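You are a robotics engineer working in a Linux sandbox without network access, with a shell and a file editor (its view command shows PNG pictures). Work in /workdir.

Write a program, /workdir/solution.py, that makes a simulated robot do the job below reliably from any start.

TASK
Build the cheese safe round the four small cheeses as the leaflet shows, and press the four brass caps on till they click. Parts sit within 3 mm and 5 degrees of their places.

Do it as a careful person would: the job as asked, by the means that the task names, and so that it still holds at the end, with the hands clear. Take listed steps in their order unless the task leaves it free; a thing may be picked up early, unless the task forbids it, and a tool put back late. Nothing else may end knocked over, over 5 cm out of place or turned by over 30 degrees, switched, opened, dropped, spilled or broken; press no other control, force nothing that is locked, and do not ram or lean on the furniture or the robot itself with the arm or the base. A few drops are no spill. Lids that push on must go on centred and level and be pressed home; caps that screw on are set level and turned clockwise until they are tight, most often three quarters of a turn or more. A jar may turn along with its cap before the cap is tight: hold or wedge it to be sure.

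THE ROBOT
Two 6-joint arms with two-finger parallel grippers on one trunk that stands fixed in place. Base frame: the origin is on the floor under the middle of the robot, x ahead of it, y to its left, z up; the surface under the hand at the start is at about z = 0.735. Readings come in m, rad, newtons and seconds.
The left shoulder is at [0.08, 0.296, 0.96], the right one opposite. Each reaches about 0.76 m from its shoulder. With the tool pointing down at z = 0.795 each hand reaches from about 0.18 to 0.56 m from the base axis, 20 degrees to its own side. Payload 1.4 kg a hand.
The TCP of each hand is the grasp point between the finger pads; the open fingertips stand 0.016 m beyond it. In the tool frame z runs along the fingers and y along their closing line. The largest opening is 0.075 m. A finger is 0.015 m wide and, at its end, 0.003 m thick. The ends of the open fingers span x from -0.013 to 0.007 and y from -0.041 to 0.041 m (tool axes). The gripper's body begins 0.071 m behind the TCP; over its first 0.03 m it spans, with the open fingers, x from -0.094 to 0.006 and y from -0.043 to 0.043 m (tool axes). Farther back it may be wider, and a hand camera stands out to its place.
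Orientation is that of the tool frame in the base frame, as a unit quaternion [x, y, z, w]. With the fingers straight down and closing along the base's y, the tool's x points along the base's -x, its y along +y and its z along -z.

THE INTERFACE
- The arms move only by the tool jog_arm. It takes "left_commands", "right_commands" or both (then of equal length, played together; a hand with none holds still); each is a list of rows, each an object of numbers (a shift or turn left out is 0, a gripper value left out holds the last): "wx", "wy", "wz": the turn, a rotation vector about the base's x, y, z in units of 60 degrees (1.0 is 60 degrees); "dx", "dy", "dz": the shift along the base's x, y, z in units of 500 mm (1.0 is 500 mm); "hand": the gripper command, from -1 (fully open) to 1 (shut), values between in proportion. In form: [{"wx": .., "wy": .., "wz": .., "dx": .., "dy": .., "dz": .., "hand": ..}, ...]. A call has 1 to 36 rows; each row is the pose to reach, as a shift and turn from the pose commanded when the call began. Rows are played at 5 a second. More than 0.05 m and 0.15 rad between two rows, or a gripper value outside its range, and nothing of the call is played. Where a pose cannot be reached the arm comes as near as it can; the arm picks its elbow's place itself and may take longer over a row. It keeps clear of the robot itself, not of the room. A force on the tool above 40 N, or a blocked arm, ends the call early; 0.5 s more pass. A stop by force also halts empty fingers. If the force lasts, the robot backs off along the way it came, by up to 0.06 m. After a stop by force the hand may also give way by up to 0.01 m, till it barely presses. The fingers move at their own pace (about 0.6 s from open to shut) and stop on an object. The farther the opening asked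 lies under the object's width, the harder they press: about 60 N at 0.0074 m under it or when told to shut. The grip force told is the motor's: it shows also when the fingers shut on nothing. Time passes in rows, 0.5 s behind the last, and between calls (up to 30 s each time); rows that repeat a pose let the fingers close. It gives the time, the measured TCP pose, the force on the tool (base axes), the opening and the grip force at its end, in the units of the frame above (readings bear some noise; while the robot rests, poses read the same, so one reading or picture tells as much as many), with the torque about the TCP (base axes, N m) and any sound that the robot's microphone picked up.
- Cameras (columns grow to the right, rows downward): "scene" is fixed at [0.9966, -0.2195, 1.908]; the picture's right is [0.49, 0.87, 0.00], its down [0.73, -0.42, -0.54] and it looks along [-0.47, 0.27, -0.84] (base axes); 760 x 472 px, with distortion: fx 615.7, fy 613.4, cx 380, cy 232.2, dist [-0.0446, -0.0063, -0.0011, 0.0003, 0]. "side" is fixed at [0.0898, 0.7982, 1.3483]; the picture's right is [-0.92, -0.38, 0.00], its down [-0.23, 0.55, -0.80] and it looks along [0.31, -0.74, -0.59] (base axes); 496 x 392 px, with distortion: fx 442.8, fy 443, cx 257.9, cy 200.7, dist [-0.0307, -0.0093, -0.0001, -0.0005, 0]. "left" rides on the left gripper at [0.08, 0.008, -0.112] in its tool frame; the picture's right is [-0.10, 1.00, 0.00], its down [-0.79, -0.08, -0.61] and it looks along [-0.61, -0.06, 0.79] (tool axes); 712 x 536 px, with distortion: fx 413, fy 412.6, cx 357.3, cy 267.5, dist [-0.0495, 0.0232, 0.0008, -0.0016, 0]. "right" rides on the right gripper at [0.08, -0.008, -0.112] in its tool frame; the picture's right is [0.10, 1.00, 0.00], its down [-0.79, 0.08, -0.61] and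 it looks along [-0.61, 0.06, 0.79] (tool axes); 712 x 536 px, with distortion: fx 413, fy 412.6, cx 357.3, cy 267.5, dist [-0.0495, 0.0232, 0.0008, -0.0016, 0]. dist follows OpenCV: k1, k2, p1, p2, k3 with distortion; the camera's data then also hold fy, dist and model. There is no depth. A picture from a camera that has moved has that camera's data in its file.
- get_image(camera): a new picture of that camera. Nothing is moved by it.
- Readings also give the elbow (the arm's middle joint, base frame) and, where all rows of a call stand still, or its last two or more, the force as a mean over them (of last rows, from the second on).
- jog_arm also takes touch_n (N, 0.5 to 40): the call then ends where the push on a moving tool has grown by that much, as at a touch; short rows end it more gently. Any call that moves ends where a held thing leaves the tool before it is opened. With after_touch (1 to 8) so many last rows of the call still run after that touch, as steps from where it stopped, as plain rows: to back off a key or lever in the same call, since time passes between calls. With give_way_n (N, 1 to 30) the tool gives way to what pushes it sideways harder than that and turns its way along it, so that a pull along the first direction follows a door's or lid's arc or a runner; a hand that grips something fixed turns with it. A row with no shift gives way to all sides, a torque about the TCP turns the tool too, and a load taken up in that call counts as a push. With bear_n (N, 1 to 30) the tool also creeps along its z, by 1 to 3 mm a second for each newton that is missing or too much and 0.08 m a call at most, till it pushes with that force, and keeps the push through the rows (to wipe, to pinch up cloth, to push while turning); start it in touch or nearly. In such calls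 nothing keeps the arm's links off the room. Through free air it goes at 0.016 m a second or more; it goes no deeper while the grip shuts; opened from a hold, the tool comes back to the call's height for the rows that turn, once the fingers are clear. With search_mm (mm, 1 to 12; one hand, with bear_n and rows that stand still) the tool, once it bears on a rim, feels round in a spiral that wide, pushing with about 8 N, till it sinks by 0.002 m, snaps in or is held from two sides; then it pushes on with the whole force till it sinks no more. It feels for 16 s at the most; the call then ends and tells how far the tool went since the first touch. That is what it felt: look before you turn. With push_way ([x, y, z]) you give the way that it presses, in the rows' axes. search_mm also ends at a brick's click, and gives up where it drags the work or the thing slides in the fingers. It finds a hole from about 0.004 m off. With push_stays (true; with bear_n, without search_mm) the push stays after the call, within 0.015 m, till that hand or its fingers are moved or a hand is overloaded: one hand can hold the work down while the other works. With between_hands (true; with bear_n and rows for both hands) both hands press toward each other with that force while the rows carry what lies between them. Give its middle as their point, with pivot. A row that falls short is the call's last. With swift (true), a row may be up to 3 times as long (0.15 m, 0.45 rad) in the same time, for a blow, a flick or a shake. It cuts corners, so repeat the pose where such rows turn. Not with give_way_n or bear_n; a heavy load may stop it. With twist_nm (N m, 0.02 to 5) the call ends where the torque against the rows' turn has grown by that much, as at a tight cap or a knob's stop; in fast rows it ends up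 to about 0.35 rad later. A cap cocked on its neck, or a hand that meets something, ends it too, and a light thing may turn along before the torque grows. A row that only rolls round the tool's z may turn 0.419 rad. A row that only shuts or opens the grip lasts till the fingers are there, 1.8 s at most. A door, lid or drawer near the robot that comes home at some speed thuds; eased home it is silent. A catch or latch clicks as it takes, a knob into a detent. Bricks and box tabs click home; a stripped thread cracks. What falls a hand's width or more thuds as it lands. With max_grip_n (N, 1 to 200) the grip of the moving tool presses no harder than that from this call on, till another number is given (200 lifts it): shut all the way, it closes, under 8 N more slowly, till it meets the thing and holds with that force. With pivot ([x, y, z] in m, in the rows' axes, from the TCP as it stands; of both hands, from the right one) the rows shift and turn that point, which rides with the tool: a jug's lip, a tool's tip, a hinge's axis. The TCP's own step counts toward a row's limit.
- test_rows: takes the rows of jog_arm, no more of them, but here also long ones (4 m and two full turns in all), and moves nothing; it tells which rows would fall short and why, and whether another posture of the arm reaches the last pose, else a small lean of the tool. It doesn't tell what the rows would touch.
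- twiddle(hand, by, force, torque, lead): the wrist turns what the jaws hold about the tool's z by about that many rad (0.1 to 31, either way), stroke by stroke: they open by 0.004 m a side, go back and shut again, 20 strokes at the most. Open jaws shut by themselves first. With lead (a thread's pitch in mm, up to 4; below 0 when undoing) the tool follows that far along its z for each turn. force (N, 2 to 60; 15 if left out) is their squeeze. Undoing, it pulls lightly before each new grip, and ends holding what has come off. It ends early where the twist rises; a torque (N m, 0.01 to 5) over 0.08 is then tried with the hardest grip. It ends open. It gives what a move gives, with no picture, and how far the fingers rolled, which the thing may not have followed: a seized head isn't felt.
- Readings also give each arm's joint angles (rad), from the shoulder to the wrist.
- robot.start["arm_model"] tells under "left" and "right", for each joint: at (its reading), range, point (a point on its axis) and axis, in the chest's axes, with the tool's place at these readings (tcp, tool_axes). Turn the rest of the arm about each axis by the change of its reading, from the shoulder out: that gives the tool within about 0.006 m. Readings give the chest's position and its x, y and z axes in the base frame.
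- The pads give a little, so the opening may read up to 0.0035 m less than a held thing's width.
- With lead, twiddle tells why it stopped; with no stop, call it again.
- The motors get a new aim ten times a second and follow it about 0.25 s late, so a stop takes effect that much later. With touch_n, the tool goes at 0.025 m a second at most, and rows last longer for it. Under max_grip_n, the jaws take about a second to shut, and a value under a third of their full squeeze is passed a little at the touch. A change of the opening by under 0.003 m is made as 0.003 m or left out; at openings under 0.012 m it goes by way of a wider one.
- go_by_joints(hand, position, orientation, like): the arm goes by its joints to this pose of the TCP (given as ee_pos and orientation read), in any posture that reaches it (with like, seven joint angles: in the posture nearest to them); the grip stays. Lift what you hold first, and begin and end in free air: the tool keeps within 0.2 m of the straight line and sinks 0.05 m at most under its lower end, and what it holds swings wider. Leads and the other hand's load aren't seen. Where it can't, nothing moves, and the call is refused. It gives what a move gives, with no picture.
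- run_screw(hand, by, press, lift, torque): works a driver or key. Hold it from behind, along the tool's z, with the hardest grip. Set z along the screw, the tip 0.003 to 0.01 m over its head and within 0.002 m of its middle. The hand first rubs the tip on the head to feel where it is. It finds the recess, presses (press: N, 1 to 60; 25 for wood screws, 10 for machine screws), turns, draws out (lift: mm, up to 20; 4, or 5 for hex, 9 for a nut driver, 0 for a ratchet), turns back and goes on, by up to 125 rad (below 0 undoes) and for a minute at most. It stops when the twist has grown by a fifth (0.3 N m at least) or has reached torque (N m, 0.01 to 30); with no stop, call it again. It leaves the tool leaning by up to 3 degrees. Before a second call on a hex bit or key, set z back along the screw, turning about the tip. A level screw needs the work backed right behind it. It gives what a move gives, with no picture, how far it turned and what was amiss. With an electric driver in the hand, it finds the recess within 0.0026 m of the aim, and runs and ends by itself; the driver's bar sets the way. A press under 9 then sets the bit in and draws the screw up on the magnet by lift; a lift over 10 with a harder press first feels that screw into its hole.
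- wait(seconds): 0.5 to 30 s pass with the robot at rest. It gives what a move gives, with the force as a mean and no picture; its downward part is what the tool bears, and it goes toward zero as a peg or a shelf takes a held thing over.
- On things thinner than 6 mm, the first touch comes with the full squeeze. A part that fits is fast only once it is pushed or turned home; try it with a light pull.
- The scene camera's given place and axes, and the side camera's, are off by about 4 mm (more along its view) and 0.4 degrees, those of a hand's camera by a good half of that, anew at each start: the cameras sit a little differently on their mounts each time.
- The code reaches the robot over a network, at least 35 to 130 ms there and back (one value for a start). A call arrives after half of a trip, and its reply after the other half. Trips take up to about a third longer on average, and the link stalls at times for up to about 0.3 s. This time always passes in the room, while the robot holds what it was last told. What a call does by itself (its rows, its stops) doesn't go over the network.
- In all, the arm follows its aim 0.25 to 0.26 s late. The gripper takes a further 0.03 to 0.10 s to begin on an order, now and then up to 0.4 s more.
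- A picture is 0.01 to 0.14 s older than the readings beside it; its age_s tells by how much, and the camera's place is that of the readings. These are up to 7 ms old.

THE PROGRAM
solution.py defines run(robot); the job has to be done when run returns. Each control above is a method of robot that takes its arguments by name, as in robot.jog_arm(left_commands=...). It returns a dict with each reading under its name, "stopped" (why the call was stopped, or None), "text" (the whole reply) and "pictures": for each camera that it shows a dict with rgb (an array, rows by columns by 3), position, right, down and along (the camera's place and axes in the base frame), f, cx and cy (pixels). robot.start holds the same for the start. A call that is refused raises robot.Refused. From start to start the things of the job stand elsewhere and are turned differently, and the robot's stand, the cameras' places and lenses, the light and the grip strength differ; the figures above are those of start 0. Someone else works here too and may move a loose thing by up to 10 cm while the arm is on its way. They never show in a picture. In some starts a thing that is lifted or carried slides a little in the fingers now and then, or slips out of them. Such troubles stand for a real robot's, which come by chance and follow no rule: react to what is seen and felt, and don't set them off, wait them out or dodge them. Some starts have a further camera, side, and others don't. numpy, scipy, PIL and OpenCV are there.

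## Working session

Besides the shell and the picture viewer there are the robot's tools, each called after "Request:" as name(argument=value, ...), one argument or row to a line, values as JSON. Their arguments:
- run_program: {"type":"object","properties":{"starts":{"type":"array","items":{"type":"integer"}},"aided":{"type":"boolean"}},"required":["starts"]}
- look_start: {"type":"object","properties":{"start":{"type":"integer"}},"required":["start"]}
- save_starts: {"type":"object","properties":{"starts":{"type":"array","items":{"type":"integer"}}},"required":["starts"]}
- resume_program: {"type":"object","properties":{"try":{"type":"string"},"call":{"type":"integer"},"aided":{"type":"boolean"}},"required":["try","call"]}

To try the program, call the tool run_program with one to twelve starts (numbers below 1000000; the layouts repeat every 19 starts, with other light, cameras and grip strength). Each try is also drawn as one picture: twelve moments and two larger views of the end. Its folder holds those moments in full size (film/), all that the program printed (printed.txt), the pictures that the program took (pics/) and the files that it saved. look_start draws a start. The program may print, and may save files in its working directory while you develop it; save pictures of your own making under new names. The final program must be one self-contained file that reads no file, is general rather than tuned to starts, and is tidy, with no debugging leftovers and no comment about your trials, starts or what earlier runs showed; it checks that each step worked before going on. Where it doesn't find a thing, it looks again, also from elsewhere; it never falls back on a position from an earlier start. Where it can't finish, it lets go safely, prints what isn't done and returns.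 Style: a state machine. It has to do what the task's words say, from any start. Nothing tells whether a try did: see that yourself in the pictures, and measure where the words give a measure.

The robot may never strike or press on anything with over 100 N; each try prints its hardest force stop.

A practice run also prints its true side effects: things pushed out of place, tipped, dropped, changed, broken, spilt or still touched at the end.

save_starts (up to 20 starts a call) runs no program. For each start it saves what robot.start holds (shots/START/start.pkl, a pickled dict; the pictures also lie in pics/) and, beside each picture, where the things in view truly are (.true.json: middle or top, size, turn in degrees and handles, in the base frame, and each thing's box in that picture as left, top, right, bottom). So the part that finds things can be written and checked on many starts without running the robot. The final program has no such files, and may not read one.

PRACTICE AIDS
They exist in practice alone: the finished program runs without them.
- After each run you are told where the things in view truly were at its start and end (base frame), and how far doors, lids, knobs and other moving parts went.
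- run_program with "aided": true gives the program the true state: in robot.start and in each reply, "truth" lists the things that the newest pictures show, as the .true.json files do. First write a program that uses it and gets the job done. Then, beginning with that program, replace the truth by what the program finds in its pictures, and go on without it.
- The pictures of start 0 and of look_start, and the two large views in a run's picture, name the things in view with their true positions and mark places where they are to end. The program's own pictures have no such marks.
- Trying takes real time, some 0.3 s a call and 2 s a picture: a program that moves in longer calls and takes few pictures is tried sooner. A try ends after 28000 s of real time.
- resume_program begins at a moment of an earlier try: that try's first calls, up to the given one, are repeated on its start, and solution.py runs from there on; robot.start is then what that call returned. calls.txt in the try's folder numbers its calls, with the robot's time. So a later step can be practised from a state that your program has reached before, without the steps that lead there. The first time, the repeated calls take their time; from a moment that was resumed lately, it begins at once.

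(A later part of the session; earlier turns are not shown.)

```bash
cd /workdir && cat -n src/80_build.py
```

```text
     1	
     2	
     3	# ---------------------------------------------------------------- the job
     4	
     5	MOST_STEPS, MOST_MISHAPS, MOST_ROUNDS, MOST_STROKES = 900, 40, 6, 8
     6	TONGUE, PITCH = np.array([0.0635, 0, 0]), 5 * DEG
     7	
     8	
     9	class Builder:
    10	    """The state machine: each state is a method that does one step, checks it and returns the next state."""
    11	
    12	    def __init__(self, cell):
    13	        self.cell, self.steps, self.yard, self.eyes = cell, [], None, []
    14	        self.move = self.arm = self.thing = self.how = None
    15	        self.resume = self.overview             # the state that goes on after a mishap
    16	        self.mishaps = self.retries = self.fumbles = self.rounds = self.strokes = self.snaps = 0
    17	        self.weary = False                      # it gives up as soon as the hands are empty
    18	
    19	    def run(self):
    20	        state = self.begin
    21	        for count in range(MOST_STEPS + 30):
    22	            try:
    23	                state = state()
    24	            except Trouble as trouble:
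    25	                print("mishap:", trouble)
    26	                self.mishaps, self.retries, state = self.mishaps + 1, self.retries + 1, self.recover
    27	            self.weary = count > MOST_STEPS or self.mishaps > MOST_MISHAPS
    28	            if state is None or self.weary and not (self.arm and self.arm.held):
    29	                break
    30	        self.finish()
    31	
    32	    # -- finding the parts
    33	
    34	    def begin(self):
    35	        """Takes stock in the first pictures."""
    36	        cell = self.cell
    37	        for name in SIDES:
    38	            cell.see_fingers(cell.lenses[name])
    39	        for name in sorted(cell.lenses, key=lambda name: (name in SIDES, name)):
    40	            cell.scan(cell.lenses[name])
    41	        return self.overview
    42	
    43	    def overview(self):
    44	        """With both arms out of the way, the fixed cameras look for what is missing; each hand's camera finds its bearings."""
    45	        cell, self.rounds = self.cell, self.rounds + 1
    46	        if self.rounds > MOST_ROUNDS:
    47	            return None
    48	        self.resume, cell.dropped, cell.unseen[:] = self.survey, [], True
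    49	        for arm in cell.arms.values():
    50	            arm.rest()
    51	        for name in cell.lenses:
    52	            if name not in SIDES:
    53	                cell.scan(cell.shoot(name))
    54	        for arm, base in itertools.product(cell.arms.values(), cell.known("base")):
    55	            cell.glance(base.middle, base, [arm])
    56	        return self.survey
    57	
    58	    def survey(self):
    59	        """The hands' cameras look closely at what is only guessed, and all over the table for what is missing."""
    60	        cell, self.resume = self.cell, self.survey
    61	        guessed = [t for t in cell.known() if not t.sure]
    62	        if guessed:
    63	            cell.check(guessed[0])
    64	        elif len(cell.known()) < len(cell.things) and cell.unseen.any():
    65	            k = np.argmin(np.linalg.norm(PATCHES - cell.last_loss, axis=1) + 9 * ~cell.unseen)
    66	            cell.unseen[k] = False
    67	            cell.glance(PATCHES[k])
    68	        elif self.steps:
    69	            return self.choose
    70	        elif len(cell.known()) < len(cell.things) and self.rounds < 2 or len(cell.known("base", "rack", "roof")) < 3:
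    71	            return self.overview
    72	        else:
    73	            base = cell.known("base")[0]
    74	            self.steps, self.yard = places(base), yard(base, *cell.known("roof", "rack"))
    75	            return self.choose
    76	        return self.survey
    77	
    78	    # -- choosing
    79	
    80	    def choose(self):
    81	        """Picks the next move of the leaflet's next step."""
    82	        self.resume = self.choose
    83	        for place in self.steps[-1]:
    84	            if place.thing and place.open:
    85	                return self.clinch
    86	        at = self.stage()
    87	        if at is None:
    88	            return None
    89	        self.move = move = self.early_move(at) or self.next_move(at)
    90	        if move is None:
    91	            return self.overview
    92	        self.arm, self.thing, self.how = move.arm, move.thing, move.how
    93	        note(*describe(self))
    94	        return self.reach
    95	
    96	    def stage(self):
    97	        """Which of the leaflet's steps is due; None after the last."""
    98	        return next((k for k, step in enumerate(self.steps) if any(place.open for place in step)), None)
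    99	
   100	    def loose(self, kind):
   101	        return [t for t in self.cell.known(kind) if not t.home]
   102	
   103	    def early_move(self, at):
   104	        """A part that the growing safe would put out of reach is fetched before."""
   105	        for k in range(at, len(self.steps)):
   106	            for thing in self.loose(self.steps[k][0].kind):
   107	                if thing.kind in ("cheese", "cap") and not thing.handy:
   108	                    with self.cell.when_filled(self.steps[:k + 1]):
   109	                        thing.handy = can_take(self.cell, thing)
   110	                    if not thing.handy and can_take(self.cell, thing):
   111	                        move = detour(self.cell, thing, self.steps[:k + 1], self.yard)
   112	                        if np.isfinite(move.cost):
   113	                            return move
   114	        return None
   115	
   116	    def next_move(self, at):
   117	        """A part that sits askew in a place is set again first. Else the hardest open place gets the part that suits it best.
   118	        Where no part can go straight there, one goes by way of another place or of a spot on the table, or is raked nearer."""
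   119	        cell, step, kind, whim = self.cell, self.steps[at], self.steps[at][0].kind, 0.7 * self.retries
   120	        free = [place for place in step if not place.thing]
   121	        askew = [Move(cell, [t], place, whim=whim) for place in free for t in self.loose(kind)
   122	                 if np.linalg.norm((t.T - place.seats()[0])[:2, 3]) < 0.025]
   123	        moves = askew or [Move(cell, self.loose(kind), place, whim=whim) for place in free]
   124	        if kind in ("post", "panel") and self.loose(kind):
   125	            moves = [m if np.isfinite(m.cost) else Move(cell, [p.thing for p in step if p.thing], m.place) for m in moves]
   126	        good = [m for m in moves if np.isfinite(m.cost)]
   127	        if good:
   128	            return max(good, key=lambda m: (m.thing.home, m.cost))
   129	        for thing in self.loose(kind) if kind not in ("post", "panel") else ():
   130	            move = detour(cell, thing, self.steps[:at + 1], self.yard)
   131	            if not np.isfinite(move.cost) and kind == "cap" and self.strokes < MOST_STROKES:
   132	                move = Stroke(cell, thing, whim + 0.2 * self.strokes)
   133	            if np.isfinite(move.cost):
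   134	                return move
   135	        return None
   136	
   137	    # -- taking a part
   138	
   139	    def approach(self, grip):
   140	        """Brings the hand, opened just enough, above a grip."""
   141	        arm, how = self.arm, self.how
   142	        if how.wide < arm.opening or arm.room(arm.q[None], how.wide)[0] > 0.005:
   143	            arm.grip(how.wide)
   144	        arm.travel(arm.above(self.thing.T @ grip, how.lift + 0.015))
   145	        if how.wide > arm.opening + 0.002:
   146	            arm.grip(how.wide)
   147	
   148	    def reach(self):
   149	        """From above the part, makes sure that it is still where it was. Every third try trusts the other views."""
   150	        cell, arm, thing, before = self.cell, self.arm, self.thing, self.thing.T
   151	        self.approach(self.move.grip)
   152	        picture = cell.shoot(arm.side)
   153	        if thing.kind == "cap" and thing.T[2, 3] < TABLE + 0.02:
   154	            doubted = cell.in_view(picture, thing) > (0.6 if self.move.place else 0.95)
   155	        else:
   156	            doubted = cell.study(picture, thing).get(thing) is False and not thing.home
   157	        if doubted and self.retries % 3 < 2:
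   158	            thing.sure = False
   159	            cell.scan(picture)
   160	        way, turn = apart(before @ self.move.grip, thing.T @ self.move.grip)
   161	        note("reach", thing.known, thing.sure, round(way / MM, 1), round(turn / DEG, 1))
   162	        easy = np.isfinite(awkwardness(arm, (thing.T @ self.move.grip)[None], self.how.wide, [thing], 0)[0])
   163	        if thing.known and thing.sure and way < 0.008 and turn < 12 * DEG and easy:
   164	            return self.grasp if self.move.place else self.rake
   165	        self.retries += 1
   166	        return self.survey
   167	
   168	    def rake(self):
   169	        """Draws a cap over the table under the fingers, and looks where it has got to."""
   170	        cell, arm, T = self.cell, self.arm, self.thing.T @ self.move.grip
   171	        self.strokes, self.resume = self.strokes + 1, self.survey
   172	        arm.line(moved(T, UP * 0.016))
   173	        arm.settle(moved(T, UP * 0.016), np.zeros(3), 2 * MM, 2, 0.7)
   174	        cell.lose(self.thing)
   175	        arm.line(T, 0.006)
   176	        note("rake", (arm.T - T)[:3, 3] / MM, arm.force)
   177	        arm.line(moved(T, self.move.way), 0.005)
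   178	        note("raked", (arm.T - T)[:3, 3] / MM, arm.force)
   179	        arm.withdraw(0.05)
   180	        cell.scan(cell.shoot(arm.side))
   181	        return self.survey
   182	
   183	    def close_in(self, grip):
   184	        arm, thing = self.arm, self.thing
   185	        arm.line(moved(thing.T @ grip, UP * 0.007))
   186	        self.cell.look(arm.side, thing)
   187	        miss = arm.settle(thing.T @ grip, np.zeros(3), 1.5 * MM, 3, 0.7)
   188	        arm.grip(0, self.how.force)
   189	        note("grasp miss", miss / MM, "opening", round(arm.opening / MM, 1), arm.squeeze)
   190	        if not self.holding():
   191	            thing.loosen(thing.play(3))
   192	            raise Trouble("missed the " + thing.kind)
   193	
   194	    def clicked(self):
   195	        """Whether a cap has clicked since it was picked up."""
   196	        return self.thing.kind == "cap" and self.cell.snaps > self.snaps
   197	
   198	    def holding(self):
   199	        return -0.005 < self.arm.opening - self.how.width < 0.008
   200	
   201	    def grasp(self):
   202	        arm, thing, how, move = self.arm, self.thing, self.how, self.move
   203	        self.close_in(move.grip)
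   204	        for place in sum(self.steps, []):
   205	            if place.thing is thing:
   206	                place.empty()
   207	        move.origin, self.snaps, self.fumbles = thing.T, self.cell.snaps, 0
   208	        thing.hand_to(arm)
   209	        arm.held, thing.shape = thing, SHAPES.get("shaded " + thing.kind, thing.shape)
   210	        thing.local = inv(move.hold) @ move.grip @ thing.local
   211	        thing.local[1, 3] -= apply(thing.local, move.hold[:3, 3])[1]
   212	        thing.loosen(thing.play(1.2) + spread(0.3, 0.8))
   213	        self.resume = self.reconsider
   214	        arm.withdraw(how.lift)
   215	        self.cell.look(arm.side, thing)
   216	        note("in hand", pose_step(thing.local @ move.hold) * U)
   217	        return self.resume
   218	
   219	    # -- putting a part
   220	
   221	    def reconsider(self):
   222	        """Picks the seat for the load as it lies in the fingers. A load that has none, or has failed often, is put back."""
   223	        cell, thing, move = self.cell, self.thing, self.move
   224	        if isinstance(move.place, Station) and self.fumbles < 2 and move.revise([move.place]):
   225	            return self.set_down
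   226	        free, slots = [place for place in self.steps[self.stage()] if place.kind == thing.kind and not place.thing], free_slots(cell, thing)
   227	        stations = [] if slots and not (self.weary and self.fumbles % 3 == 2) else [Station(free_poses(cell, thing, self.yard))]
   228	        for choice in (free, stations, slots) if self.fumbles % 6 < 4 and not self.weary else (stations, slots, free):
   229	            if move.revise(choice):
   230	                note("reconsider", type(move.place).__name__, self.seat()[:3, 3], move.turn, move.short)
   231	                return self.set_down if choice is stations else self.carry
   232	        raise Trouble("no place for the " + thing.kind + " is within reach")
   233	
   234	    def seat(self):
   235	        return self.move.place.seats()[self.move.turn]
   236	
   237	    def tool_at(self, height):
   238	        """Where the tool is when its load is this high above the seat."""
   239	        return moved(self.seat(), UP * height) @ inv(self.thing.local)
   240	
   241	    def offset(self):
   242	        return pose_step(inv(self.seat()) @ self.thing.T)
   243	
   244	    def height(self, point=(0, 0, 0)):
   245	        """How high a point of the part is above the seat."""
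   246	        return apply(inv(self.seat()) @ self.thing.T, point)[2]
   247	
   248	    def sight_load(self, *cameras, seen=()):
   249	        """Looks how the part lies to its carrier. Tells for each thing in sight whether any camera has found it."""
   250	        seen = dict(seen)
   251	        for camera in cameras:
   252	            for thing, found in self.cell.look(camera, self.thing, self.move.place.carrier.thing).items():
   253	                seen[thing] = found or seen.get(thing, False)
   254	            note("   offset", self.offset() * U, true_error(self))
   255	        return seen
   256	
   257	    def let_go(self, opening):
   258	        self.thing.hand_to(None)
   259	        self.arm.held, self.arm.claims = None, []
   260	        self.arm.grip(opening, self.how.force)
   261	
   262	    def set_down(self):
   263	        """Puts the load on the table, and looks how it has come to lie."""
   264	        cell, arm, thing = self.cell, self.arm, self.thing
   265	        arm.travel(arm.above(self.tool_at(self.move.short), HOVER))
   266	        cell.look(arm.side, thing)
   267	        arm.line(self.tool_at(self.move.short), 0.008)
   268	        arm.settle(self.tool_at(self.move.short), np.zeros(3), 3 * MM, 1, 0.7)
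   269	        self.resume = self.survey
   270	        cell.misplace(thing, self.seat())
   271	        self.let_go(self.how.wide)
   272	        arm.withdraw(0.05)
   273	        cell.scan(cell.shoot(arm.side))
   274	        return self.survey
   275	
   276	    def carry(self):
   277	        """Brings the load above its place, and the other hand to where its camera sees both: to several spots, if doubt is left."""
   278	        cell, arm, thing, move, place = self.cell, self.arm, self.thing, self.move, self.move.place
   279	        arm.travel(arm.above(self.tool_at(place.entry), max(HOVER, place.near)))
   280	        thing.loosen(thing.play(0.5))
   281	        self.sight_load(arm.side)
   282	        arm.steer(arm.above(self.tool_at(place.entry), place.near))
   283	        arm.claims = [arm.joints_for(self.tool_at(h))[0] for h in (place.entry, place.entry / 2, 0)]
   284	        spot, carrier, seen = self.seat()[:3, 3] + UP * (place.entry + 0.01), place.carrier.thing, {}
   285	        for view in range(3):
   286	            self.eyes = [arm.other.side] * cell.watch(arm.other, thing, carrier, spot, view + self.retries > 0) + [arm.side]
   287	            seen = self.sight_load(*self.eyes, seen=seen)
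   288	            note("doubt", np.sqrt(np.linalg.eigvalsh(cell.belief.doubt(carrier, thing)[:2, :2]).max()) / MM)
   289	            if np.linalg.eigvalsh(cell.belief.doubt(carrier, thing)[:2, :2]).max() < (0.45 * MM) ** 2:
   290	                break
   291	        if not any(found for t, found in seen.items() if t.home or t.kind == "base") and cell.follow(cell.known("base")[0]):
   292	            raise Trouble("the safe has been shifted")
   293	        if not seen.get(thing, self.retries > 0 and self.holding()):
   294	            raise Trouble("lost sight of the " + thing.kind)
   295	        turn = move.turn
   296	        if not move.revise([place]):
   297	            raise Trouble("the " + thing.kind + " lies badly in the fingers")
   298	        if move.turn != turn:
   299	            return self.carry
   300	        if thing.kind == "panel" and not isinstance(place, Slot):
   301	            return self.slot_in
   302	        return self.tuck if thing.kind in ("rack", "post") else self.lower
   303	
   304	    def push(self, T, point, force):
   305	        return self.arm.pushing(self.arm.joints_for(T)[0], apply(T, point), force)
   306	
   307	    def tuck(self):
   308	        """A square foot into a square hole: tilted, one corner dips in, slides into the hole's corner, and the rest follows."""
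   309	        arm, thing, seat = self.arm, self.thing, self.seat()
   310	        half, tilt, dip = {"post": (6, 10 * DEG, -0.001), "rack": (55.5, 7 * DEG, -0.007)}[thing.kind]
   311	
   312	        def at(corner, height, back, tilt):
   313	            low, way = np.r_[corner * half * MM, 0], unit(np.r_[corner, 0])
   314	            T = pose(rot(np.cross(UP, way) * tilt), low - way * back + UP * (self.move.place.entry + height))
   315	            return seat @ T @ pose(None, -low) @ inv(thing.local)
   316	
   317	        costs = awkwardness(arm, np.array([at(c, 0, 0, tilt) for c in CORNERS]), self.how.width, [thing], -1)
   318	        corner = CORNERS[np.argmin(costs + self.cell.rng.uniform(0, 0.3 + self.retries, 4))]
   319	        tip, way = apply(thing.local, np.r_[corner * half * MM, 0]), seat[:3, :3] @ unit(np.r_[corner, 0])
   320	        arm.line(at(corner, 0.006, 0.0045, tilt))
   321	        arm.settle(at(corner, 0.006, 0.0045, tilt), tip, 1.2 * MM, 3, 0.7)
   322	        arm.steer(self.push(at(corner, dip, 0.0045, tilt), tip, -3 * UP), step=0.004)
   323	        arm.jiggle(self.push(at(corner, dip, 0, tilt), tip, 3 * way - 3.5 * UP), 0.5)
   324	        note("slide", self.offset() * U, arm.force)
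   325	        arm.steer(self.push(at(corner, min(dip, -0.003), 0, 0), tip, 1.5 * way - 5 * UP), step=0.006)
   326	        note("right", self.offset() * U, arm.force)
   327	        return self.press_home
   328	
   329	    def dip(self, aim, point, within, depth):
   330	        """Lines a point of the load up just above where it lies at the pose aim (given from the seat), and lets it sink."""
   331	        arm, thing = self.arm, self.thing
   332	        for _ in range(5):
   333	            tip = apply(thing.local, point)
   334	            start = arm.nodded(arm.joints_for(self.seat() @ aim @ inv(thing.local))[0], tip, -0.005)
   335	            arm.settle(arm.frames(start)[-1], tip, 0.6 * within, 4, 0.7)
   336	            self.sight_load(*self.eyes)
   337	            tip, height = apply(thing.local, point), self.height(point) - apply(aim, point)[2]
   338	            miss = apply(inv(self.seat()) @ arm.frames(arm.nodded(arm.q, tip, height))[-1], tip) - apply(aim, point)
   339	            note("miss", miss / MM, round(height / MM, 1))
   340	            if height > 0.017:
   341	                raise Trouble("the " + thing.kind + " is caught on something")
   342	            if np.linalg.norm(miss[:2]) < within:
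   343	                break
   344	        arm.steer(arm.nodded(arm.joints_for_reported(arm.aim), tip, height + depth), step=0.003)
   345	        note("nod", (apply(inv(self.seat()) @ thing.T, point) - apply(aim, point)) / MM, arm.force)
   346	
   347	    def lower(self):
   348	        within = {"cheese": 1.8, "roof": 1.5}.get(self.thing.kind, 1.3) * MM
   349	        self.dip(shift(0, 0, self.move.place.entry), np.zeros(3), within, 0.007)
   350	        return self.press_home
   351	
   352	    def slot_in(self):
   353	        """A panel goes in tilted: first one tongue, then the other, each a little clear of its groove's floor."""
   354	        arm, thing, entry = self.arm, self.thing, self.move.place.entry
   355	
   356	        def aim(low, end):
   357	            return pose(ry(low * PITCH), end * (TONGUE - (0.0017, 0, 0)) + UP * entry) @ pose(None, -end * TONGUE)
   358	
   359	        tools = np.array([self.seat() @ aim(low, low) @ inv(thing.local) for low in (1, -1)])
   360	        low = (1, -1)[np.argmin(awkwardness(arm, tools, self.how.width, [thing], -1) + self.cell.rng.uniform(0, 0.3 + self.retries, 2))]
   361	        arm.steer(arm.above(self.tool_at(entry), 0.014), step=0.008)
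   362	        for end in (low, -low):
   363	            self.dip(aim(low, end), end * TONGUE, 1.1 * MM, 0.009)
   364	            if self.height(end * TONGUE) > entry - 0.004:
   365	                arm.jiggle(self.push(moved(self.seat() @ aim(low, end), -0.006 * UP) @ inv(thing.local), apply(thing.local, end * TONGUE), -UP), 0.7)
   366	                note("jiggle", self.height(end * TONGUE) / MM, arm.force)
   367	            if self.height(end * TONGUE) > entry - 0.003:
   368	                raise Trouble("the panel rests on a post")
   369	        arm.jiggle(arm.joints_for(self.tool_at(entry - 0.02))[0], 0.4)
   370	        note("level", self.offset() * U, arm.force)
   371	        arm.line(self.tool_at(self.move.short + 0.004), 0.008)
   372	        return self.press_home
   373	
   374	    def press_home(self):
   375	        arm, thing, short = self.arm, self.thing, self.move.short
   376	        force = {"cheese": 1.5, "cap": 2, "panel": 4}.get(thing.kind, 7) * (short == 0)
   377	        arm.jiggle(self.push(self.tool_at(short), thing.local[:3, 3], -force * UP), 0.6)
   378	        note("press", self.offset() * U, arm.force)
   379	        arm.steer(arm.joints_for(self.tool_at(max(short, self.height())))[0], step=0.008)
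   380	        thing.loosen(thing.play(1))
   381	        self.sight_load(*self.eyes)
   382	        if self.height() > self.move.place.slack or np.linalg.norm(self.offset()[:2]) > 0.007:
   383	            raise Trouble("the " + thing.kind + " did not go down")
   384	        return self.release
   385	
   386	    def release(self):
   387	        self.resume, self.move.origin = self.inspect, self.thing.T
   388	        self.let_go(self.how.ajar)
   389	        self.arm.withdraw(0.04)
   390	        return self.inspect
   391	
   392	    def inspect(self):
   393	        """Looks, from new sides if need be, whether the part sits in its place."""
   394	        cell, thing, place, carrier = self.cell, self.thing, self.move.place, self.move.place.carrier.thing
   395	        high = (self.move.short + place.proud) / 2
   396	        thing.reset(inv(carrier.T) @ moved(self.seat(), UP * high), spread(np.array([1.5, 1.5, 1.5 + high / MM]), 2), carrier)
   397	        seen = self.sight_load(*self.eyes).get(thing)
   398	        for arm in (self.arm, self.arm.other):
   399	            if not (seen and place.suits(self.offset())) and cell.watch(arm, thing, carrier, thing.middle, True):
   400	                seen = self.sight_load(arm.side).get(thing) or seen
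   401	        if not seen and not self.clicked():
   402	            cell.misplace(thing, self.move.origin)
   403	            return self.survey
   404	        if place.suits(self.offset()) or self.clicked():
   405	            place.fill(thing, self.seat())
   406	            self.retries, self.rounds, cell.dropped = 0 if thing.home else self.retries, 1, []
   407	            return self.choose
   408	        self.resume = self.choose
   409	        raise Trouble("the " + thing.kind + " sits askew")
   410	
   411	    def clinch(self):
   412	        """Takes a cap anew from above, and presses harder and harder until it clicks. If that fails twice, it is set anew."""
   413	        cell, place = self.cell, next(place for place in self.steps[-1] if place.thing and place.open)
   414	        self.thing, self.how = thing, how = place.thing, HANDLING["cap"]
   415	        if not self.clicked():
   416	            place.presses += 1
   417	            upright = 4 * lean(how.grips @ pose(DOWN)) ** 2 + cell.rng.uniform(0, min(1, place.presses - 1), len(how.grips))
   418	            costs = {arm: cost_to_take(arm, thing, how, thing.T) + upright for arm in cell.arms.values()}
   419	            self.arm = arm = min(costs, key=lambda arm: costs[arm].min())
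   420	            grip = how.grips[costs[arm].argmin()]
   421	            note("clinch", arm.side, costs[arm].min(), lean(grip @ pose(DOWN)) / DEG)
   422	            self.approach(grip)
   423	            cell.look(arm.side, thing)
   424	            self.close_in(grip)
   425	            q = arm.q
   426	            for force in (10, 16, 22, 27, 32, 36):
   427	                if not self.clicked():
   428	                    arm.steer(arm.pushing(q, thing.T[:3, 3], -force * UP), step=0.012)
   429	                    note("clinch", force, (arm.T - arm.frames(q)[-1])[:3, 3] / MM, arm.force)
   430	            arm.steer(q, step=0.015)
   431	            arm.grip(how.ajar)
   432	            arm.withdraw(0.04)
   433	        if not self.clicked():
   434	            if place.presses == 2:
   435	                place.empty()
   436	                thing.loosen(thing.play(3))
   437	            raise Trouble("the cap did not click")
   438	        place.done, self.retries = True, 0
   439	        return self.choose
   440	
   441	    # -- mishaps and the end
   442	
   443	    def recover(self):
   444	        """The hand backs off. A load that it still holds is tried again; one that is gone is sought."""
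   445	        arm, thing = self.arm, self.thing
   446	        for each in self.cell.arms.values():
   447	            each.claims = []
   448	            if not each.aim_known:
   449	                each.set_aim()
   450	        if arm is None:
   451	            return self.resume
   452	        with contextlib.suppress(Trouble):
   453	            if self.retries > 1 or arm.room(arm.q[None])[0] < min(0.01, arm.room(arm.q[None], ignore=[arm.other])[0]):
   454	                arm.other.rest(False)
   455	        over = arm.held and np.linalg.norm(self.offset()[:2]) < 0.03
   456	        if arm.held and not self.holding():
   457	            thing.hand_to(None)
   458	            arm.held, self.resume = None, self.inspect if over and isinstance(self.move.place, Place) else self.survey
   459	            if self.resume == self.survey:
   460	                self.cell.misplace(thing, self.move.origin)
   461	        if over and arm.held and self.clicked():
   462	            return self.release
   463	        if arm.held:
   464	            self.fumbles += 1
   465	            thing.loosen(thing.play(2))
   466	        elif arm.opening < self.how.ajar - 0.003:
   467	            arm.grip(self.how.ajar)
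   468	        if over and arm.held and self.height() < self.move.place.entry + HOVER:
   469	            arm.withdraw(self.move.place.entry + HOVER + 0.005 - self.height())
   470	        elif not arm.held and arm.room(arm.q[None], ignore=[arm.other])[0] < 0.01:
   471	            arm.withdraw(0.03)
   472	        return self.resume
   473	
   474	    def finish(self):
   475	        """Takes the hands away, and tells what is not done."""
   476	        for arm in self.cell.arms.values():
   477	            with contextlib.suppress(Trouble):
   478	                arm.rest()
   479	        left = collections.Counter(place.kind for place in sum(self.steps or places(None), []) if not place.done)
   480	        print("Not done: " + ", ".join(f"{count} x {kind}" for kind, count in left.items()) if left else "The cheese safe is built.")
   481	
   482	
   483	def run(robot):
   484	    Builder(Cell(robot)).run()
```

```bash
cd /workdir && cat src/00_head.py src/10_math.py src/20_solids.py src/25_parts.py src/26_hand.py
```

```text
"""Build the little cheese safe: rack, cheeses, posts, panels, roof and caps, in the leaflet's order."""
import collections
import contextlib
import functools
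import itertools
from types import SimpleNamespace

import cv2
import numpy as np
from scipy.spatial import ConvexHull
from scipy.spatial.transform import Rotation

MM = 0.001
DEG = np.pi / 180
UP = np.array([0.0, 0.0, 1.0])
SIDES = ("left", "right")
TABLE = 0.735


# ---------------------------------------------------------------- rigid motions
# A pose is a 4 x 4 matrix. A small change of one is six numbers: a shift, then a turn.

def unit(v):
    v = np.asarray(v, float)
    return v / (np.linalg.norm(v, axis=-1, keepdims=True) + 1e-12)


def rot(v):
    return cv2.Rodrigues(np.asarray(v, float))[0]


def rotvec(R):
    return Rotation.from_matrix(R).as_rotvec()


def turn_about(axis, angle):
    """The turn about the x, y or z axis; for many angles, many turns."""
    i, j = (axis + 1) % 3, (axis + 2) % 3
    R = np.zeros(np.shape(angle) + (3, 3))
    R[..., axis, axis], R[..., i, i], R[..., j, j] = 1, np.cos(angle), np.cos(angle)
    R[..., j, i], R[..., i, j] = np.sin(angle), -np.sin(angle)
    return R


rx, ry, rz = (functools.partial(turn_about, axis) for axis in range(3))


def pose(R=None, p=(0, 0, 0)):
    R, p = np.eye(3) if R is None else R, np.asarray(p, float)
    T = np.zeros(np.broadcast_shapes(R.shape[:-2], p.shape[:-1]) + (4, 4))
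    T[..., :3, :3], T[..., :3, 3], T[..., 3, 3] = R, p, 1
    return T


def shift(x, y, z):
    return pose(None, (x, y, z))


def moved(T, d):
    return pose(T[..., :3, :3], T[..., :3, 3] + d)


def inv(T):
    R = np.swapaxes(T[..., :3, :3], -1, -2)
    return pose(R, -(R @ T[..., :3, 3:])[..., 0])


def apply(T, P):
    return np.asarray(P) @ np.swapaxes(T[..., :3, :3], -1, -2) + (T[:3, 3] if T.ndim == 2 else T[..., None, :3, 3])


def step_pose(d):
    return pose(rot(d[3:]), d[:3])


def pose_step(T):
    return np.r_[T[:3, 3], rotvec(T[:3, :3])]


def between(A, B, share):
    """The pose that share of the straight way from A to B."""
    turn = rot(rotvec(B[:3, :3] @ A[:3, :3].T) * share)
    return pose(turn @ A[:3, :3], A[:3, 3] + (B[:3, 3] - A[:3, 3]) * share)


def apart(A, B):
    """Distance and angle between two poses."""
    d = pose_step(inv(A) @ B)
    return np.linalg.norm(d[:3]), np.linalg.norm(d[3:])


def adjoint(T):
    """Carries a small change from the axes of T into the axes that T is given in."""
    R, (x, y, z) = T[:3, :3], T[:3, 3]
    A = np.zeros((6, 6))
    A[:3, :3] = A[3:, 3:] = R
    A[:3, 3:] = np.array([[0, -z, y], [z, 0, -x], [-y, x, 0]]) @ R
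    return A


def spread(shifts, turns):
    """Covariance of a pose from its standard deviations in mm and degrees."""
    return np.diag(np.r_[np.ones(3) * shifts * MM, np.ones(3) * turns * DEG] ** 2)


def heading(v):
    return np.arctan2(v[..., 1], v[..., 0])


def wrap(a, period=2 * np.pi):
    return (a + period / 2) % period - period / 2


def lean(T):
    """Angle between the z axis of a pose and the vertical."""
    return np.arccos(np.clip(T[..., 2, 2], -1, 1))


# ---------------------------------------------------------------- solids and edges

class Solid:
    """A convex body, kept as its corners and the planes of its faces."""

    def __init__(self, corners):
        self.corners = np.asarray(corners, float)
        planes = np.unique(np.round(ConvexHull(self.corners).equations, 6), axis=0)
        self.normals, self.offsets = planes[:, :3], planes[:, 3]
        self.middle = (self.corners.min(0) + self.corners.max(0)) / 2
        self.radius = np.linalg.norm(self.corners - self.middle, axis=1).max()

    def gap(self, P):
        """How far points lie outside (never more than truly); negative inside."""
        return (P @ self.normals.T + self.offsets).max(-1)

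    def hides(self, eye, P, margin):
        """Which points have this body, grown by margin, between them and the eye."""
        start = self.normals @ eye + self.offsets - margin
        rate = (P - eye) @ self.normals.T
        t = -start / np.where(np.abs(rate) < 1e-12, 1e-12, rate)
        enter = np.where(rate < 0, t, 0).max(1)
        return enter < np.minimum(np.where(rate >= 0, t, 1).min(1), 1)


def box(x, y, z):
    """A block from three ranges in mm; a single number is a half width about zero."""
    ranges = [(-v, v) if np.isscalar(v) else v for v in (x, y, z)]
    return Solid(np.array(list(itertools.product(*ranges))) * MM)


def drum(*rings, at=(0, 0), sides=12):
    """A turned body from (radius, height) pairs in mm."""
    a = np.arange(sides) * 2 * np.pi / sides
    return Solid(np.array([(at[0] + r * np.cos(t), at[1] + r * np.sin(t), z) for r, z in rings for t in a]) * MM)


# An edge sample is one row: its place, the edge's direction, the way into the face that it bounds,
# that face's normal (zero for an outline that is seen from all round) and the cue that it shows in.
AT, ALONG, INWARD, FACING, CUE = slice(0, 3), slice(3, 6), slice(6, 9), slice(9, 12), 12
WHITE, GREEN, LIGHT, BRASS, DARK, ANY, GLOSSY, SHINY = range(8)     # the last two: green and brass that glare may wash out


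def samples(P, along, inward, facing, cue):
    P = np.atleast_2d(P)
    parts = [np.broadcast_to(v, P.shape) for v in (P, unit(along), unit(inward), facing)]
    return np.c_[np.hstack(parts), np.full(len(P), cue)]


def line(a, b, inward, facing, cue, pitch=5.0):
    """Samples along a straight edge, given in mm."""
    a, b = np.array(a, float), np.array(b, float)
    length = np.linalg.norm(b - a)
    end = min(0.25, 2.0 / length)
    t = np.linspace(end, 1 - end, max(2, int(length / pitch)))[:, None]
    return samples((a + (b - a) * t) * MM, b - a, inward, facing, cue)


CORNERS = np.array([(1, 1), (-1, 1), (-1, -1), (1, -1)])


def oblong(half_x, half_y, z, cue, at=(0, 0), hole=False, pitch=5.0):
    """Samples round a level rectangle that faces up, or round a hole in such a face."""
    K = np.c_[CORNERS * (half_x, half_y) + at, np.full(4, z)]
    return np.vstack([line(a, b, np.cross(UP, b - a) * (-1 if hole else 1), UP, cue, pitch)
                      for a, b in zip(K, np.roll(K, -1, 0))])


def circle(radius, z, cue, at=(0, 0), hole=False, count=16, facing=UP):
    a = (np.arange(count) + 0.5) * 2 * np.pi / count
    out = np.c_[np.cos(a), np.sin(a), 0 * a]
    return samples((out * radius + (*at, z)) * MM, np.cross(UP, out), out if hole else -out, facing, cue)



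def rim(solid, eye, cue, pitch=4.0):
    """Samples along the outline that a convex body shows to an eye."""
    view = unit(solid.middle - eye)
    across = unit(np.cross(view, np.eye(3)[np.abs(view).argmin()]))
    rays = solid.corners - eye
    flat = rays @ np.c_[across, np.cross(view, across)] / np.maximum(rays @ view, 1e-3)[:, None]
    K = solid.corners[cv2.convexHull((flat * 1000).astype(np.float32), returnPoints=False).ravel()]
    sides = np.roll(K, -1, 0) - K
    ends = np.r_[0, np.cumsum(np.linalg.norm(sides, axis=1))]
    s = np.linspace(0, ends[-1], max(36, int(ends[-1] / (pitch * MM))), endpoint=False) + 0.7 * MM
    k = np.minimum(np.searchsorted(ends, s, side="right") - 1, len(K) - 1)
    P = K[k] + unit(sides[k]) * (s - ends[k])[:, None]
    return samples(P, sides[k], solid.middle - P, (0, 0, 0), cue)


class Shape:
    """A part's look: solids that take up room and hide things, fixed edges, and bodies seen by their outline.
    An edge shows in green only where none of the painted solids lies behind it."""

    def __init__(self, solids, edges=(), rims=(), rough=0.25, painted=()):
        self.solids, self.rims, self.rough, self.painted = solids, rims, rough * MM, painted
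        self.edges = np.vstack([np.zeros((0, 13)), *edges])
        corners = np.vstack([s.corners for s in solids])
        self.low, self.high = corners.min(0), corners.max(0)
        self.middle, self.radius = (self.low + self.high) / 2, np.linalg.norm(self.high - self.low) / 2

    def hides(self, eye, P, margin):
        return np.any([s.hides(eye, P, margin) for s in self.solids], 0)

    def seen_from(self, eye):
        """The edges that an eye, given in the part's axes, could see if nothing else were there."""
        facing = self.edges[:, FACING]
        front = ((unit(eye - self.edges[:, AT]) * facing).sum(1) > 0.12) | ~facing.any(1)

        def backed(E, solids):
            behind = eye + (E[:, AT] - 0.5 * MM * E[:, INWARD] - eye) * 3
            return np.any([np.zeros(len(E), bool)] + [s.hides(eye, behind, 0) for s in solids], 0)

        E = np.vstack([self.edges[front]] + [rim(solid, eye, cue) for solid, cue in self.rims])
        E[backed(E, self.painted), CUE] = ANY
        return E[~self.hides(eye, E[:, AT], -0.3 * MM)]

    def gap(self, P, far):
        """How far points lie outside; beyond far, a rough answer is enough."""
        gap = np.linalg.norm(np.maximum(np.maximum(self.low - P, P - self.high), 0), axis=-1)
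        near = gap < far
        if near.any():
            exact = np.min([s.gap(P[near]) for s in self.solids], 0)
            gap[near] = np.where(gap[near] > 0, np.maximum(gap[near], exact), exact)
        return gap

    def balls(self):
        """Points all over its surface, as balls of no size."""
        grids = [np.linspace(a, b, int((b - a) / 0.012) + 2) for a, b in zip(self.low, self.high)]
        P = np.array(list(itertools.product(*grids)))
        gap = self.gap(P, 1)
        P = np.vstack([P[(gap < 1e-4) & (gap > -0.006)]] + [s.corners[::1 + len(s.corners) // 24] for s in self.solids])
        return np.c_[P, np.zeros(len(P))]


def placed(T, balls):
    P = apply(T, balls[:, :3])
    return np.concatenate([P, np.broadcast_to(balls[:, 3:], P.shape[:-1] + (1,))], -1)


def clearance(balls, obstacles, far=0.04):
    """For each set of balls, the least gap to the (pose, shape) obstacles, told up to far."""
    P, radius = balls[..., :3], balls[..., 3]
    low, high = (P - radius[..., None]).min(1), (P + radius[..., None]).max(1)
    least = np.full(len(balls), far)
    for T, shape in obstacles:
        middle, half = apply(T, shape.middle), np.abs(T[:3, :3]) @ (shape.high - shape.low) / 2 + far
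        near = np.all((low < middle + half) & (high > middle - half), 1)
        if near.any():
            gap = shape.gap(apply(inv(T), P[near]), far + radius[near]) - radius[near]
            least[near] = np.minimum(least[near], gap.min(1))
    return least


def hidden(blockers, P, margin=1.5 * MM):
    """Which points, given in a camera's axes, lie behind a blocker; each comes with the camera's pose in its axes."""
    out = np.zeros(len(P), bool)
    rays, ranges = unit(P), np.linalg.norm(P, axis=1)
    for T, shape in blockers:
        middle = apply(inv(T), shape.middle)
        nearest = rays * np.clip(rays @ middle, 0, ranges)[:, None]
        near = ~out & (np.linalg.norm(nearest - middle, axis=1) < shape.radius + margin)
        if near.any():
            short = P[near] - rays[near] * 2.5 * margin
            out[near] = shape.hides(T[:3, 3], apply(T, short), margin if shape.hides(T[:3, 3], T[None, :3, 3], margin)[0] == 0 else 0)
    return out


# ---------------------------------------------------------------- the kit
# Sizes are in mm. Each part's origin is the middle of its foot, with z up as it stands in the safe.

SOCKET, RING, RECESS, BASE_TOP, SHOULDER, POST_TOP, DECK, PLATE = 70, 30, 7, 28, 15, 125, 9, 11


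def carried(E, T):
    """Edge samples moved by a pose."""
    return np.c_[apply(T, E[:, AT]), (E[:, 3:CUE].reshape(-1, 3) @ T[:3, :3].T).reshape(-1, 9), E[:, CUE]]


def all_round(edges, turns=(0, 1, 2, 3)):
    """Edge samples repeated at quarter turns about z."""
    return [carried(np.vstack(edges), pose(rz(k * np.pi / 2))) for k in turns]


def base_shape():
    slab = Solid(np.array([(*(c * r), z) for c in CORNERS for r, z in ((88, 0), (90, 2.6), (90, 27.8), (89.8, BASE_TOP))]) * MM)
    sockets = [oblong(6.35, 6.35, BASE_TOP, WHITE, at=SOCKET * c, hole=True, pitch=2.5) for c in CORNERS]
    brim = line((90, -90, 27), (90, 90, 27), -UP, (1, 0, 0), DARK, 12)
    return Shape([box(90, 90, (0, BASE_TOP - RECESS))]
                 + [box(90, (56.5 * s, 90 * s), (0, BASE_TOP)) for s in (1, -1)]
                 + [box((56.5 * s, 90 * s), 90, (0, BASE_TOP)) for s in (1, -1)],
                 [oblong(56.5, 56.5, BASE_TOP, LIGHT, hole=True, pitch=7)] + sockets + all_round([brim]), [(slab, WHITE)])


def rack_shape():
    middles = np.arange(-5, 6) * 10.4
    slats = np.vstack([line((-55, y, DECK), (55, y, DECK), (0, -1, 0), UP, LIGHT if y < 55 else ANY, 9) for y in middles + 3.5])
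    slats = slats[np.abs(np.linalg.norm(np.abs(slats[:, :2]) / MM - RING, axis=1) - 23) > 5]
    ends = [line((55.6, y - 3, DECK), (55.6, y + 3, DECK), (-1, 0, 0), UP, ANY)[:1] for y in middles]
    out = circle(1 / MM, 0, BRASS, count=20)[:, AT]
    rings = [samples((out * r + (RING, RING, z)) * MM, np.cross(UP, out), out * (22.9 - r) + UP * (11.5 - z), out * side, BRASS)
             for r, z, side in ((23.8, DECK, 1), (22, 14, 1), (22, DECK, -1), (23.8, 14, -1))]
    peg = drum((7, DECK), (7, 46), (4.5, 49), sides=16)
    return Shape([box(55.5, 55.5, (0, DECK)), peg], all_round([slats] + ends, (0, 2)) + all_round(rings))


def cheese_shape(cue):
    body = drum((18.3, 0), (20.5, 8), (20.5, 18), (18.3, 26), sides=20)
    return Shape([body], [circle(18.2, 26, ANY, count=16)], [(body, cue)], rough=0.7)


def post_shape():
    out, edges = (1, 0, 0), [line((11, 11, SHOULDER), (11, 11, POST_TOP), (-1, -1, 0), (0, 0, 0), ANY, 8)]
    for s in (1, -1):
        edges += [line((11, 3.2 * s, SHOULDER), (11, 3.2 * s, POST_TOP), (0, s, 0), out, LIGHT, 8),
                  line((11, 3.2 * s, POST_TOP), (11, 11 * s, POST_TOP), (-1, 0, 0), UP, ANY),
                  line((11, 3.2 * s, POST_TOP), (6, 3.2 * s, POST_TOP), (0, s, 0), UP, ANY),
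                  line((11, 3.2 * s, SHOULDER), (11, 11 * s, SHOULDER), UP, out, ANY, 2.5)]
    pin = drum((3.9, POST_TOP), (3.9, 145.6), (1.8, 148), sides=16)
    return Shape([box(11, 11, (SHOULDER, POST_TOP)), box(6, 6, (0, SHOULDER)), pin], all_round(edges), [(pin, BRASS)])


def panel_shape():
    half, tip, top, edges = 58.25, 63.5, 109, []
    pane = np.array([(46.3, 6, 13.5), (46.3, 6, 96), (-46.3, 6, 96), (-46.3, 6, 13.5)])
    for s in (1, -1):
        face, end, back = np.array([0, s, 0]), np.array([1, 0, 0]), (0, -s, 0)
        edges += [line((0, 6 * s, top), (half, 6 * s, top), back, UP, GREEN, 7),
                  line((half, 6 * s, top), (half, 2 * s, top), -end, UP, GREEN),
                  line((0, 6 * s, 0), (half, 6 * s, 0), UP, face, GREEN, 7)]
        for x, y in ((half, 6 * s), (tip, 2.55 * s)):
            edges += [line((x, y, 5), (x, y, top - 5), *sides, GREEN, 11) for sides in ((back, end), (-end, face))]
    edges += [line(a, b, np.cross((0, 1, 0), b - a), (0, 1, 0), GREEN, 9) for a, b in zip(pane, np.roll(pane, -1, 0))]
    bars = [box(half, 6, (0, 13)), box(half, 6, (96, top))]
    bars += [box((a * s, b * s), thick, (0, top)) for s in (1, -1) for a, b, thick in ((46.3, half, 6), (half, tip, 2.55))]
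    return Shape(bars + [box(half, 0.2, (0, top))], all_round(edges, (0, 2)), painted=bars)


def roof_shape():
    hip = Solid(np.array([(*(c * r), z) for c in CORNERS for r, z in ((56, PLATE), (45.1, 23))]) * MM)
    knob = drum((10, 31), (13, 35), (13, 44), (11.5, 47), (6, 49), sides=20)
    holes = [circle(5.1, PLATE, LIGHT, at=SOCKET * c, hole=True, count=12) for c in CORNERS]
    ridges = [line((r, -r, z), (r, r, z), inward, facing, ANY, 16) for r, z, inward, facing in
              ((86, PLATE, -UP, (1, 0, 0)), (56, PLATE, UP, unit((1, 0, 0.2))), (45.1, 23, (-1, 0, 0), unit((1, 0, 0.2))))]
    plate = box(86, 86, (0, PLATE))
    return Shape([plate, hip, drum((8, 23), (8, 31)), knob], all_round(ridges) + holes, [(plate, GLOSSY), (knob, ANY)])


def cap_shape(hole):
    body = drum((9, 0), (9, 15.4), (6.2, 20), (1, 24), sides=20)
    return Shape([body], [circle(4.9, 0, ANY, hole=True, count=10, facing=-0.3 * UP)] * hole, [(body, SHINY)])


def leaflet_shape():
    """The card leans back from its lower edge, which runs along y."""
    corners = np.array([(0, 210, 5), (0, -210, 5), (149, -210, 262), (149, 210, 262)])
    card = Solid(np.vstack([corners, corners + (3, 0, -2)]) * MM)
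    foot = box((0, 190), 210, (0, 3))
    struts = Solid(np.vstack([card.corners, foot.corners]) * (1, 0.5, 1))
    edges = [line(corners[k], corners[(k + 1) % 4], corners.mean(0) - corners[k], (0, 0, 0), ANY, 14) for k in (1, 2, 3)]
    return Shape([card, foot, struts], edges + [oblong(95, 210, 3, WHITE, at=(95, 0), pitch=10)], rough=1.5)


def slab_shape(half_x, half_y, height):
    body = box(half_x, half_y, (0, height))
    return Shape([body], [], [(body, DARK)])


SHAPES = {"base": base_shape(), "roof": roof_shape(), "panel": panel_shape(), "rack": rack_shape(), "post": post_shape(),
          "cheese": cheese_shape(WHITE), "shaded cheese": cheese_shape(ANY), "cap": cap_shape(True), "bare cap": cap_shape(False),
          "leaflet": leaflet_shape(), "stand": slab_shape(104, 25, 21), "holder": slab_shape(96, 75, 18)}
ROWS = {"stand": ("post", [shift(k * 0.052, 0, 0.006) for k in (-1.5, -0.5, 0.5, 1.5)]),
        "holder": ("panel", [pose(rz(np.pi / 2), (k * 0.05, 0, 0.0045)) for k in (-1.5, -0.5, 0.5, 1.5)])}


def joined(shape, parts):
    """One shape from a shape and the (pose, shape) parts that stand in it."""
    def moving(T, solid):
        return Solid(apply(T, solid.corners))

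    parts = [(np.eye(4), shape), *parts]
    return Shape([moving(T, s) for T, part in parts for s in part.solids], [carried(part.edges, T) for T, part in parts],
                 [(moving(T, s), cue) for T, part in parts for s, cue in part.rims],
                 painted=[moving(T, s) for T, part in parts for s in part.painted])


def row_shape(kind):
    """A stand or holder with its four parts in it."""
    return joined(SHAPES[kind], [(T, SHAPES[ROWS[kind][0]]) for T in ROWS[kind][1]])


# ---------------------------------------------------------------- the hand
# A finger's sections, in mm along the tool's z: its rear edge's x, and its inner and outer face's y from the pad.

FINGER = np.array([(15.2, -4.5, 0, 2.6), (11.3, -8, 0, 3.2), (1.5, -17, 0, 5), (-12.2, -29, 0.8, 7.4),
                   (-30, -45.4, 1.9, 14.8), (-44, -62, 2.5, 20.7), (-57, -94, 3, 25), (-71, -94, 3, 25)])
FINGER_FRONT, WIDEST = 6.5, 0.075
MOUNTS = {"left": pose(rot([-0.49668, -0.54725, 1.60188]), [0.0795, 0.0079, -0.1112]),
          "right": pose(rot([-0.53382, -0.48385, 1.41534]), [0.0795, -0.0077, -0.112])}


@functools.lru_cache(maxsize=None)
def hand_shape(opening_mm):
    """The gripper as it hides things from a camera, and the outline of its fingers."""
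    camera = Solid(apply(pose(ry(-38 * DEG), (0.0795, 0, -0.112)), box(21, 21, (-28, -10)).corners))
    solids, edges = [box((-95, 8), 50, (-110, -68)), box((-20, 9), 50, (-75, -56)), box((0, 85), 7, (-135, -122)), camera], []
    for s in (1, -1):
        def at(x, y, z):
            return np.array([x, s * (opening_mm / 2 + y), z])
        for rows in (FINGER[:4], FINGER[3:6], FINGER[5:]):
            solids.append(Solid([at(x, y, z) * MM for z, rear, *faces in rows for x in (rear, FINGER_FRONT) for y in faces]))
        for (z0, rear0, inner0, outer0), (z1, rear1, inner1, outer1) in zip(FINGER[:5], FINGER[1:6]):
            edges.append(line(at(FINGER_FRONT, outer0, z0), at(FINGER_FRONT, outer1, z1), (0, -s, 0), (0, 0, 0), DARK, 2.5))
            if z1 > -40:
                edges.append(line(at(rear0, inner0, z0), at(rear1, inner1, z1), (0, s, 0), (0, 0, 0), DARK, 3))
        edges.append(line(at(FINGER_FRONT, 0, 15), at(-4.5, 0, 15), (0, s, 0), (0, 0, 0), DARK, 2.5))
    return Shape(solids, edges)


@functools.lru_cache(maxsize=None)
def hand_balls(opening_mm):
    """The gripper and its camera as balls (x, y, z, radius), to keep them clear of things."""
    balls = []
    for z in (15.2, 10, 4, -3, -11, -20, -30, -42, -55, -68):
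        rear, inner, outer = (np.interp(-z, -FINGER[:, 0], FINGER[:, k]) for k in (1, 2, 3))
        r = min((outer - inner) / 2, 7)
        for x in np.linspace(rear + r, FINGER_FRONT - r, int((FINGER_FRONT - rear) / (4 + r)) + 2):
            balls += [(x, s * (opening_mm / 2 + y), min(z, 15.2 - r), r) for s in (1, -1) for y in {inner + r, outer - r}]
    balls += [(x, y, -80, 13) for x in np.linspace(-82, -4, 5) for y in np.linspace(-36, 36, 5)]
    balls += [(-44, 0, z, 36) for z in (-110, -135, -160)]
    balls += [(x, 0, -123, 10) for x in (0, 20, 40, 60)] + [(87, y, -122, 18) for y in (-9, 9)]
    return np.array(balls) * MM


LIMBS = [(1, Shape([box(45, 45, (-40, 310))])), (2, Shape([box((-65, 35), 42, (-45, 290))])),
         (3, Shape([box(38, 38, (-30, 110)), box((-98, 0), 32, (42, 106))])), (5, Shape([box(32, 32, (-20, 70))]))]
LIMB_BALLS = [(k, np.array([(x, 0, z, r) for x, z, r in balls]) * MM) for k, balls in (
    (1, [(0, 130, 50), (0, 200, 50)]), (2, [(0, 0, 55), (-32, 50, 54), (-22, 115, 46), (-12, 180, 44)]),
    (3, [(0, 0, 46), (-20, 45, 44), (-68, 74, 44)]), (4, [(0, 0, 44)]))]
```

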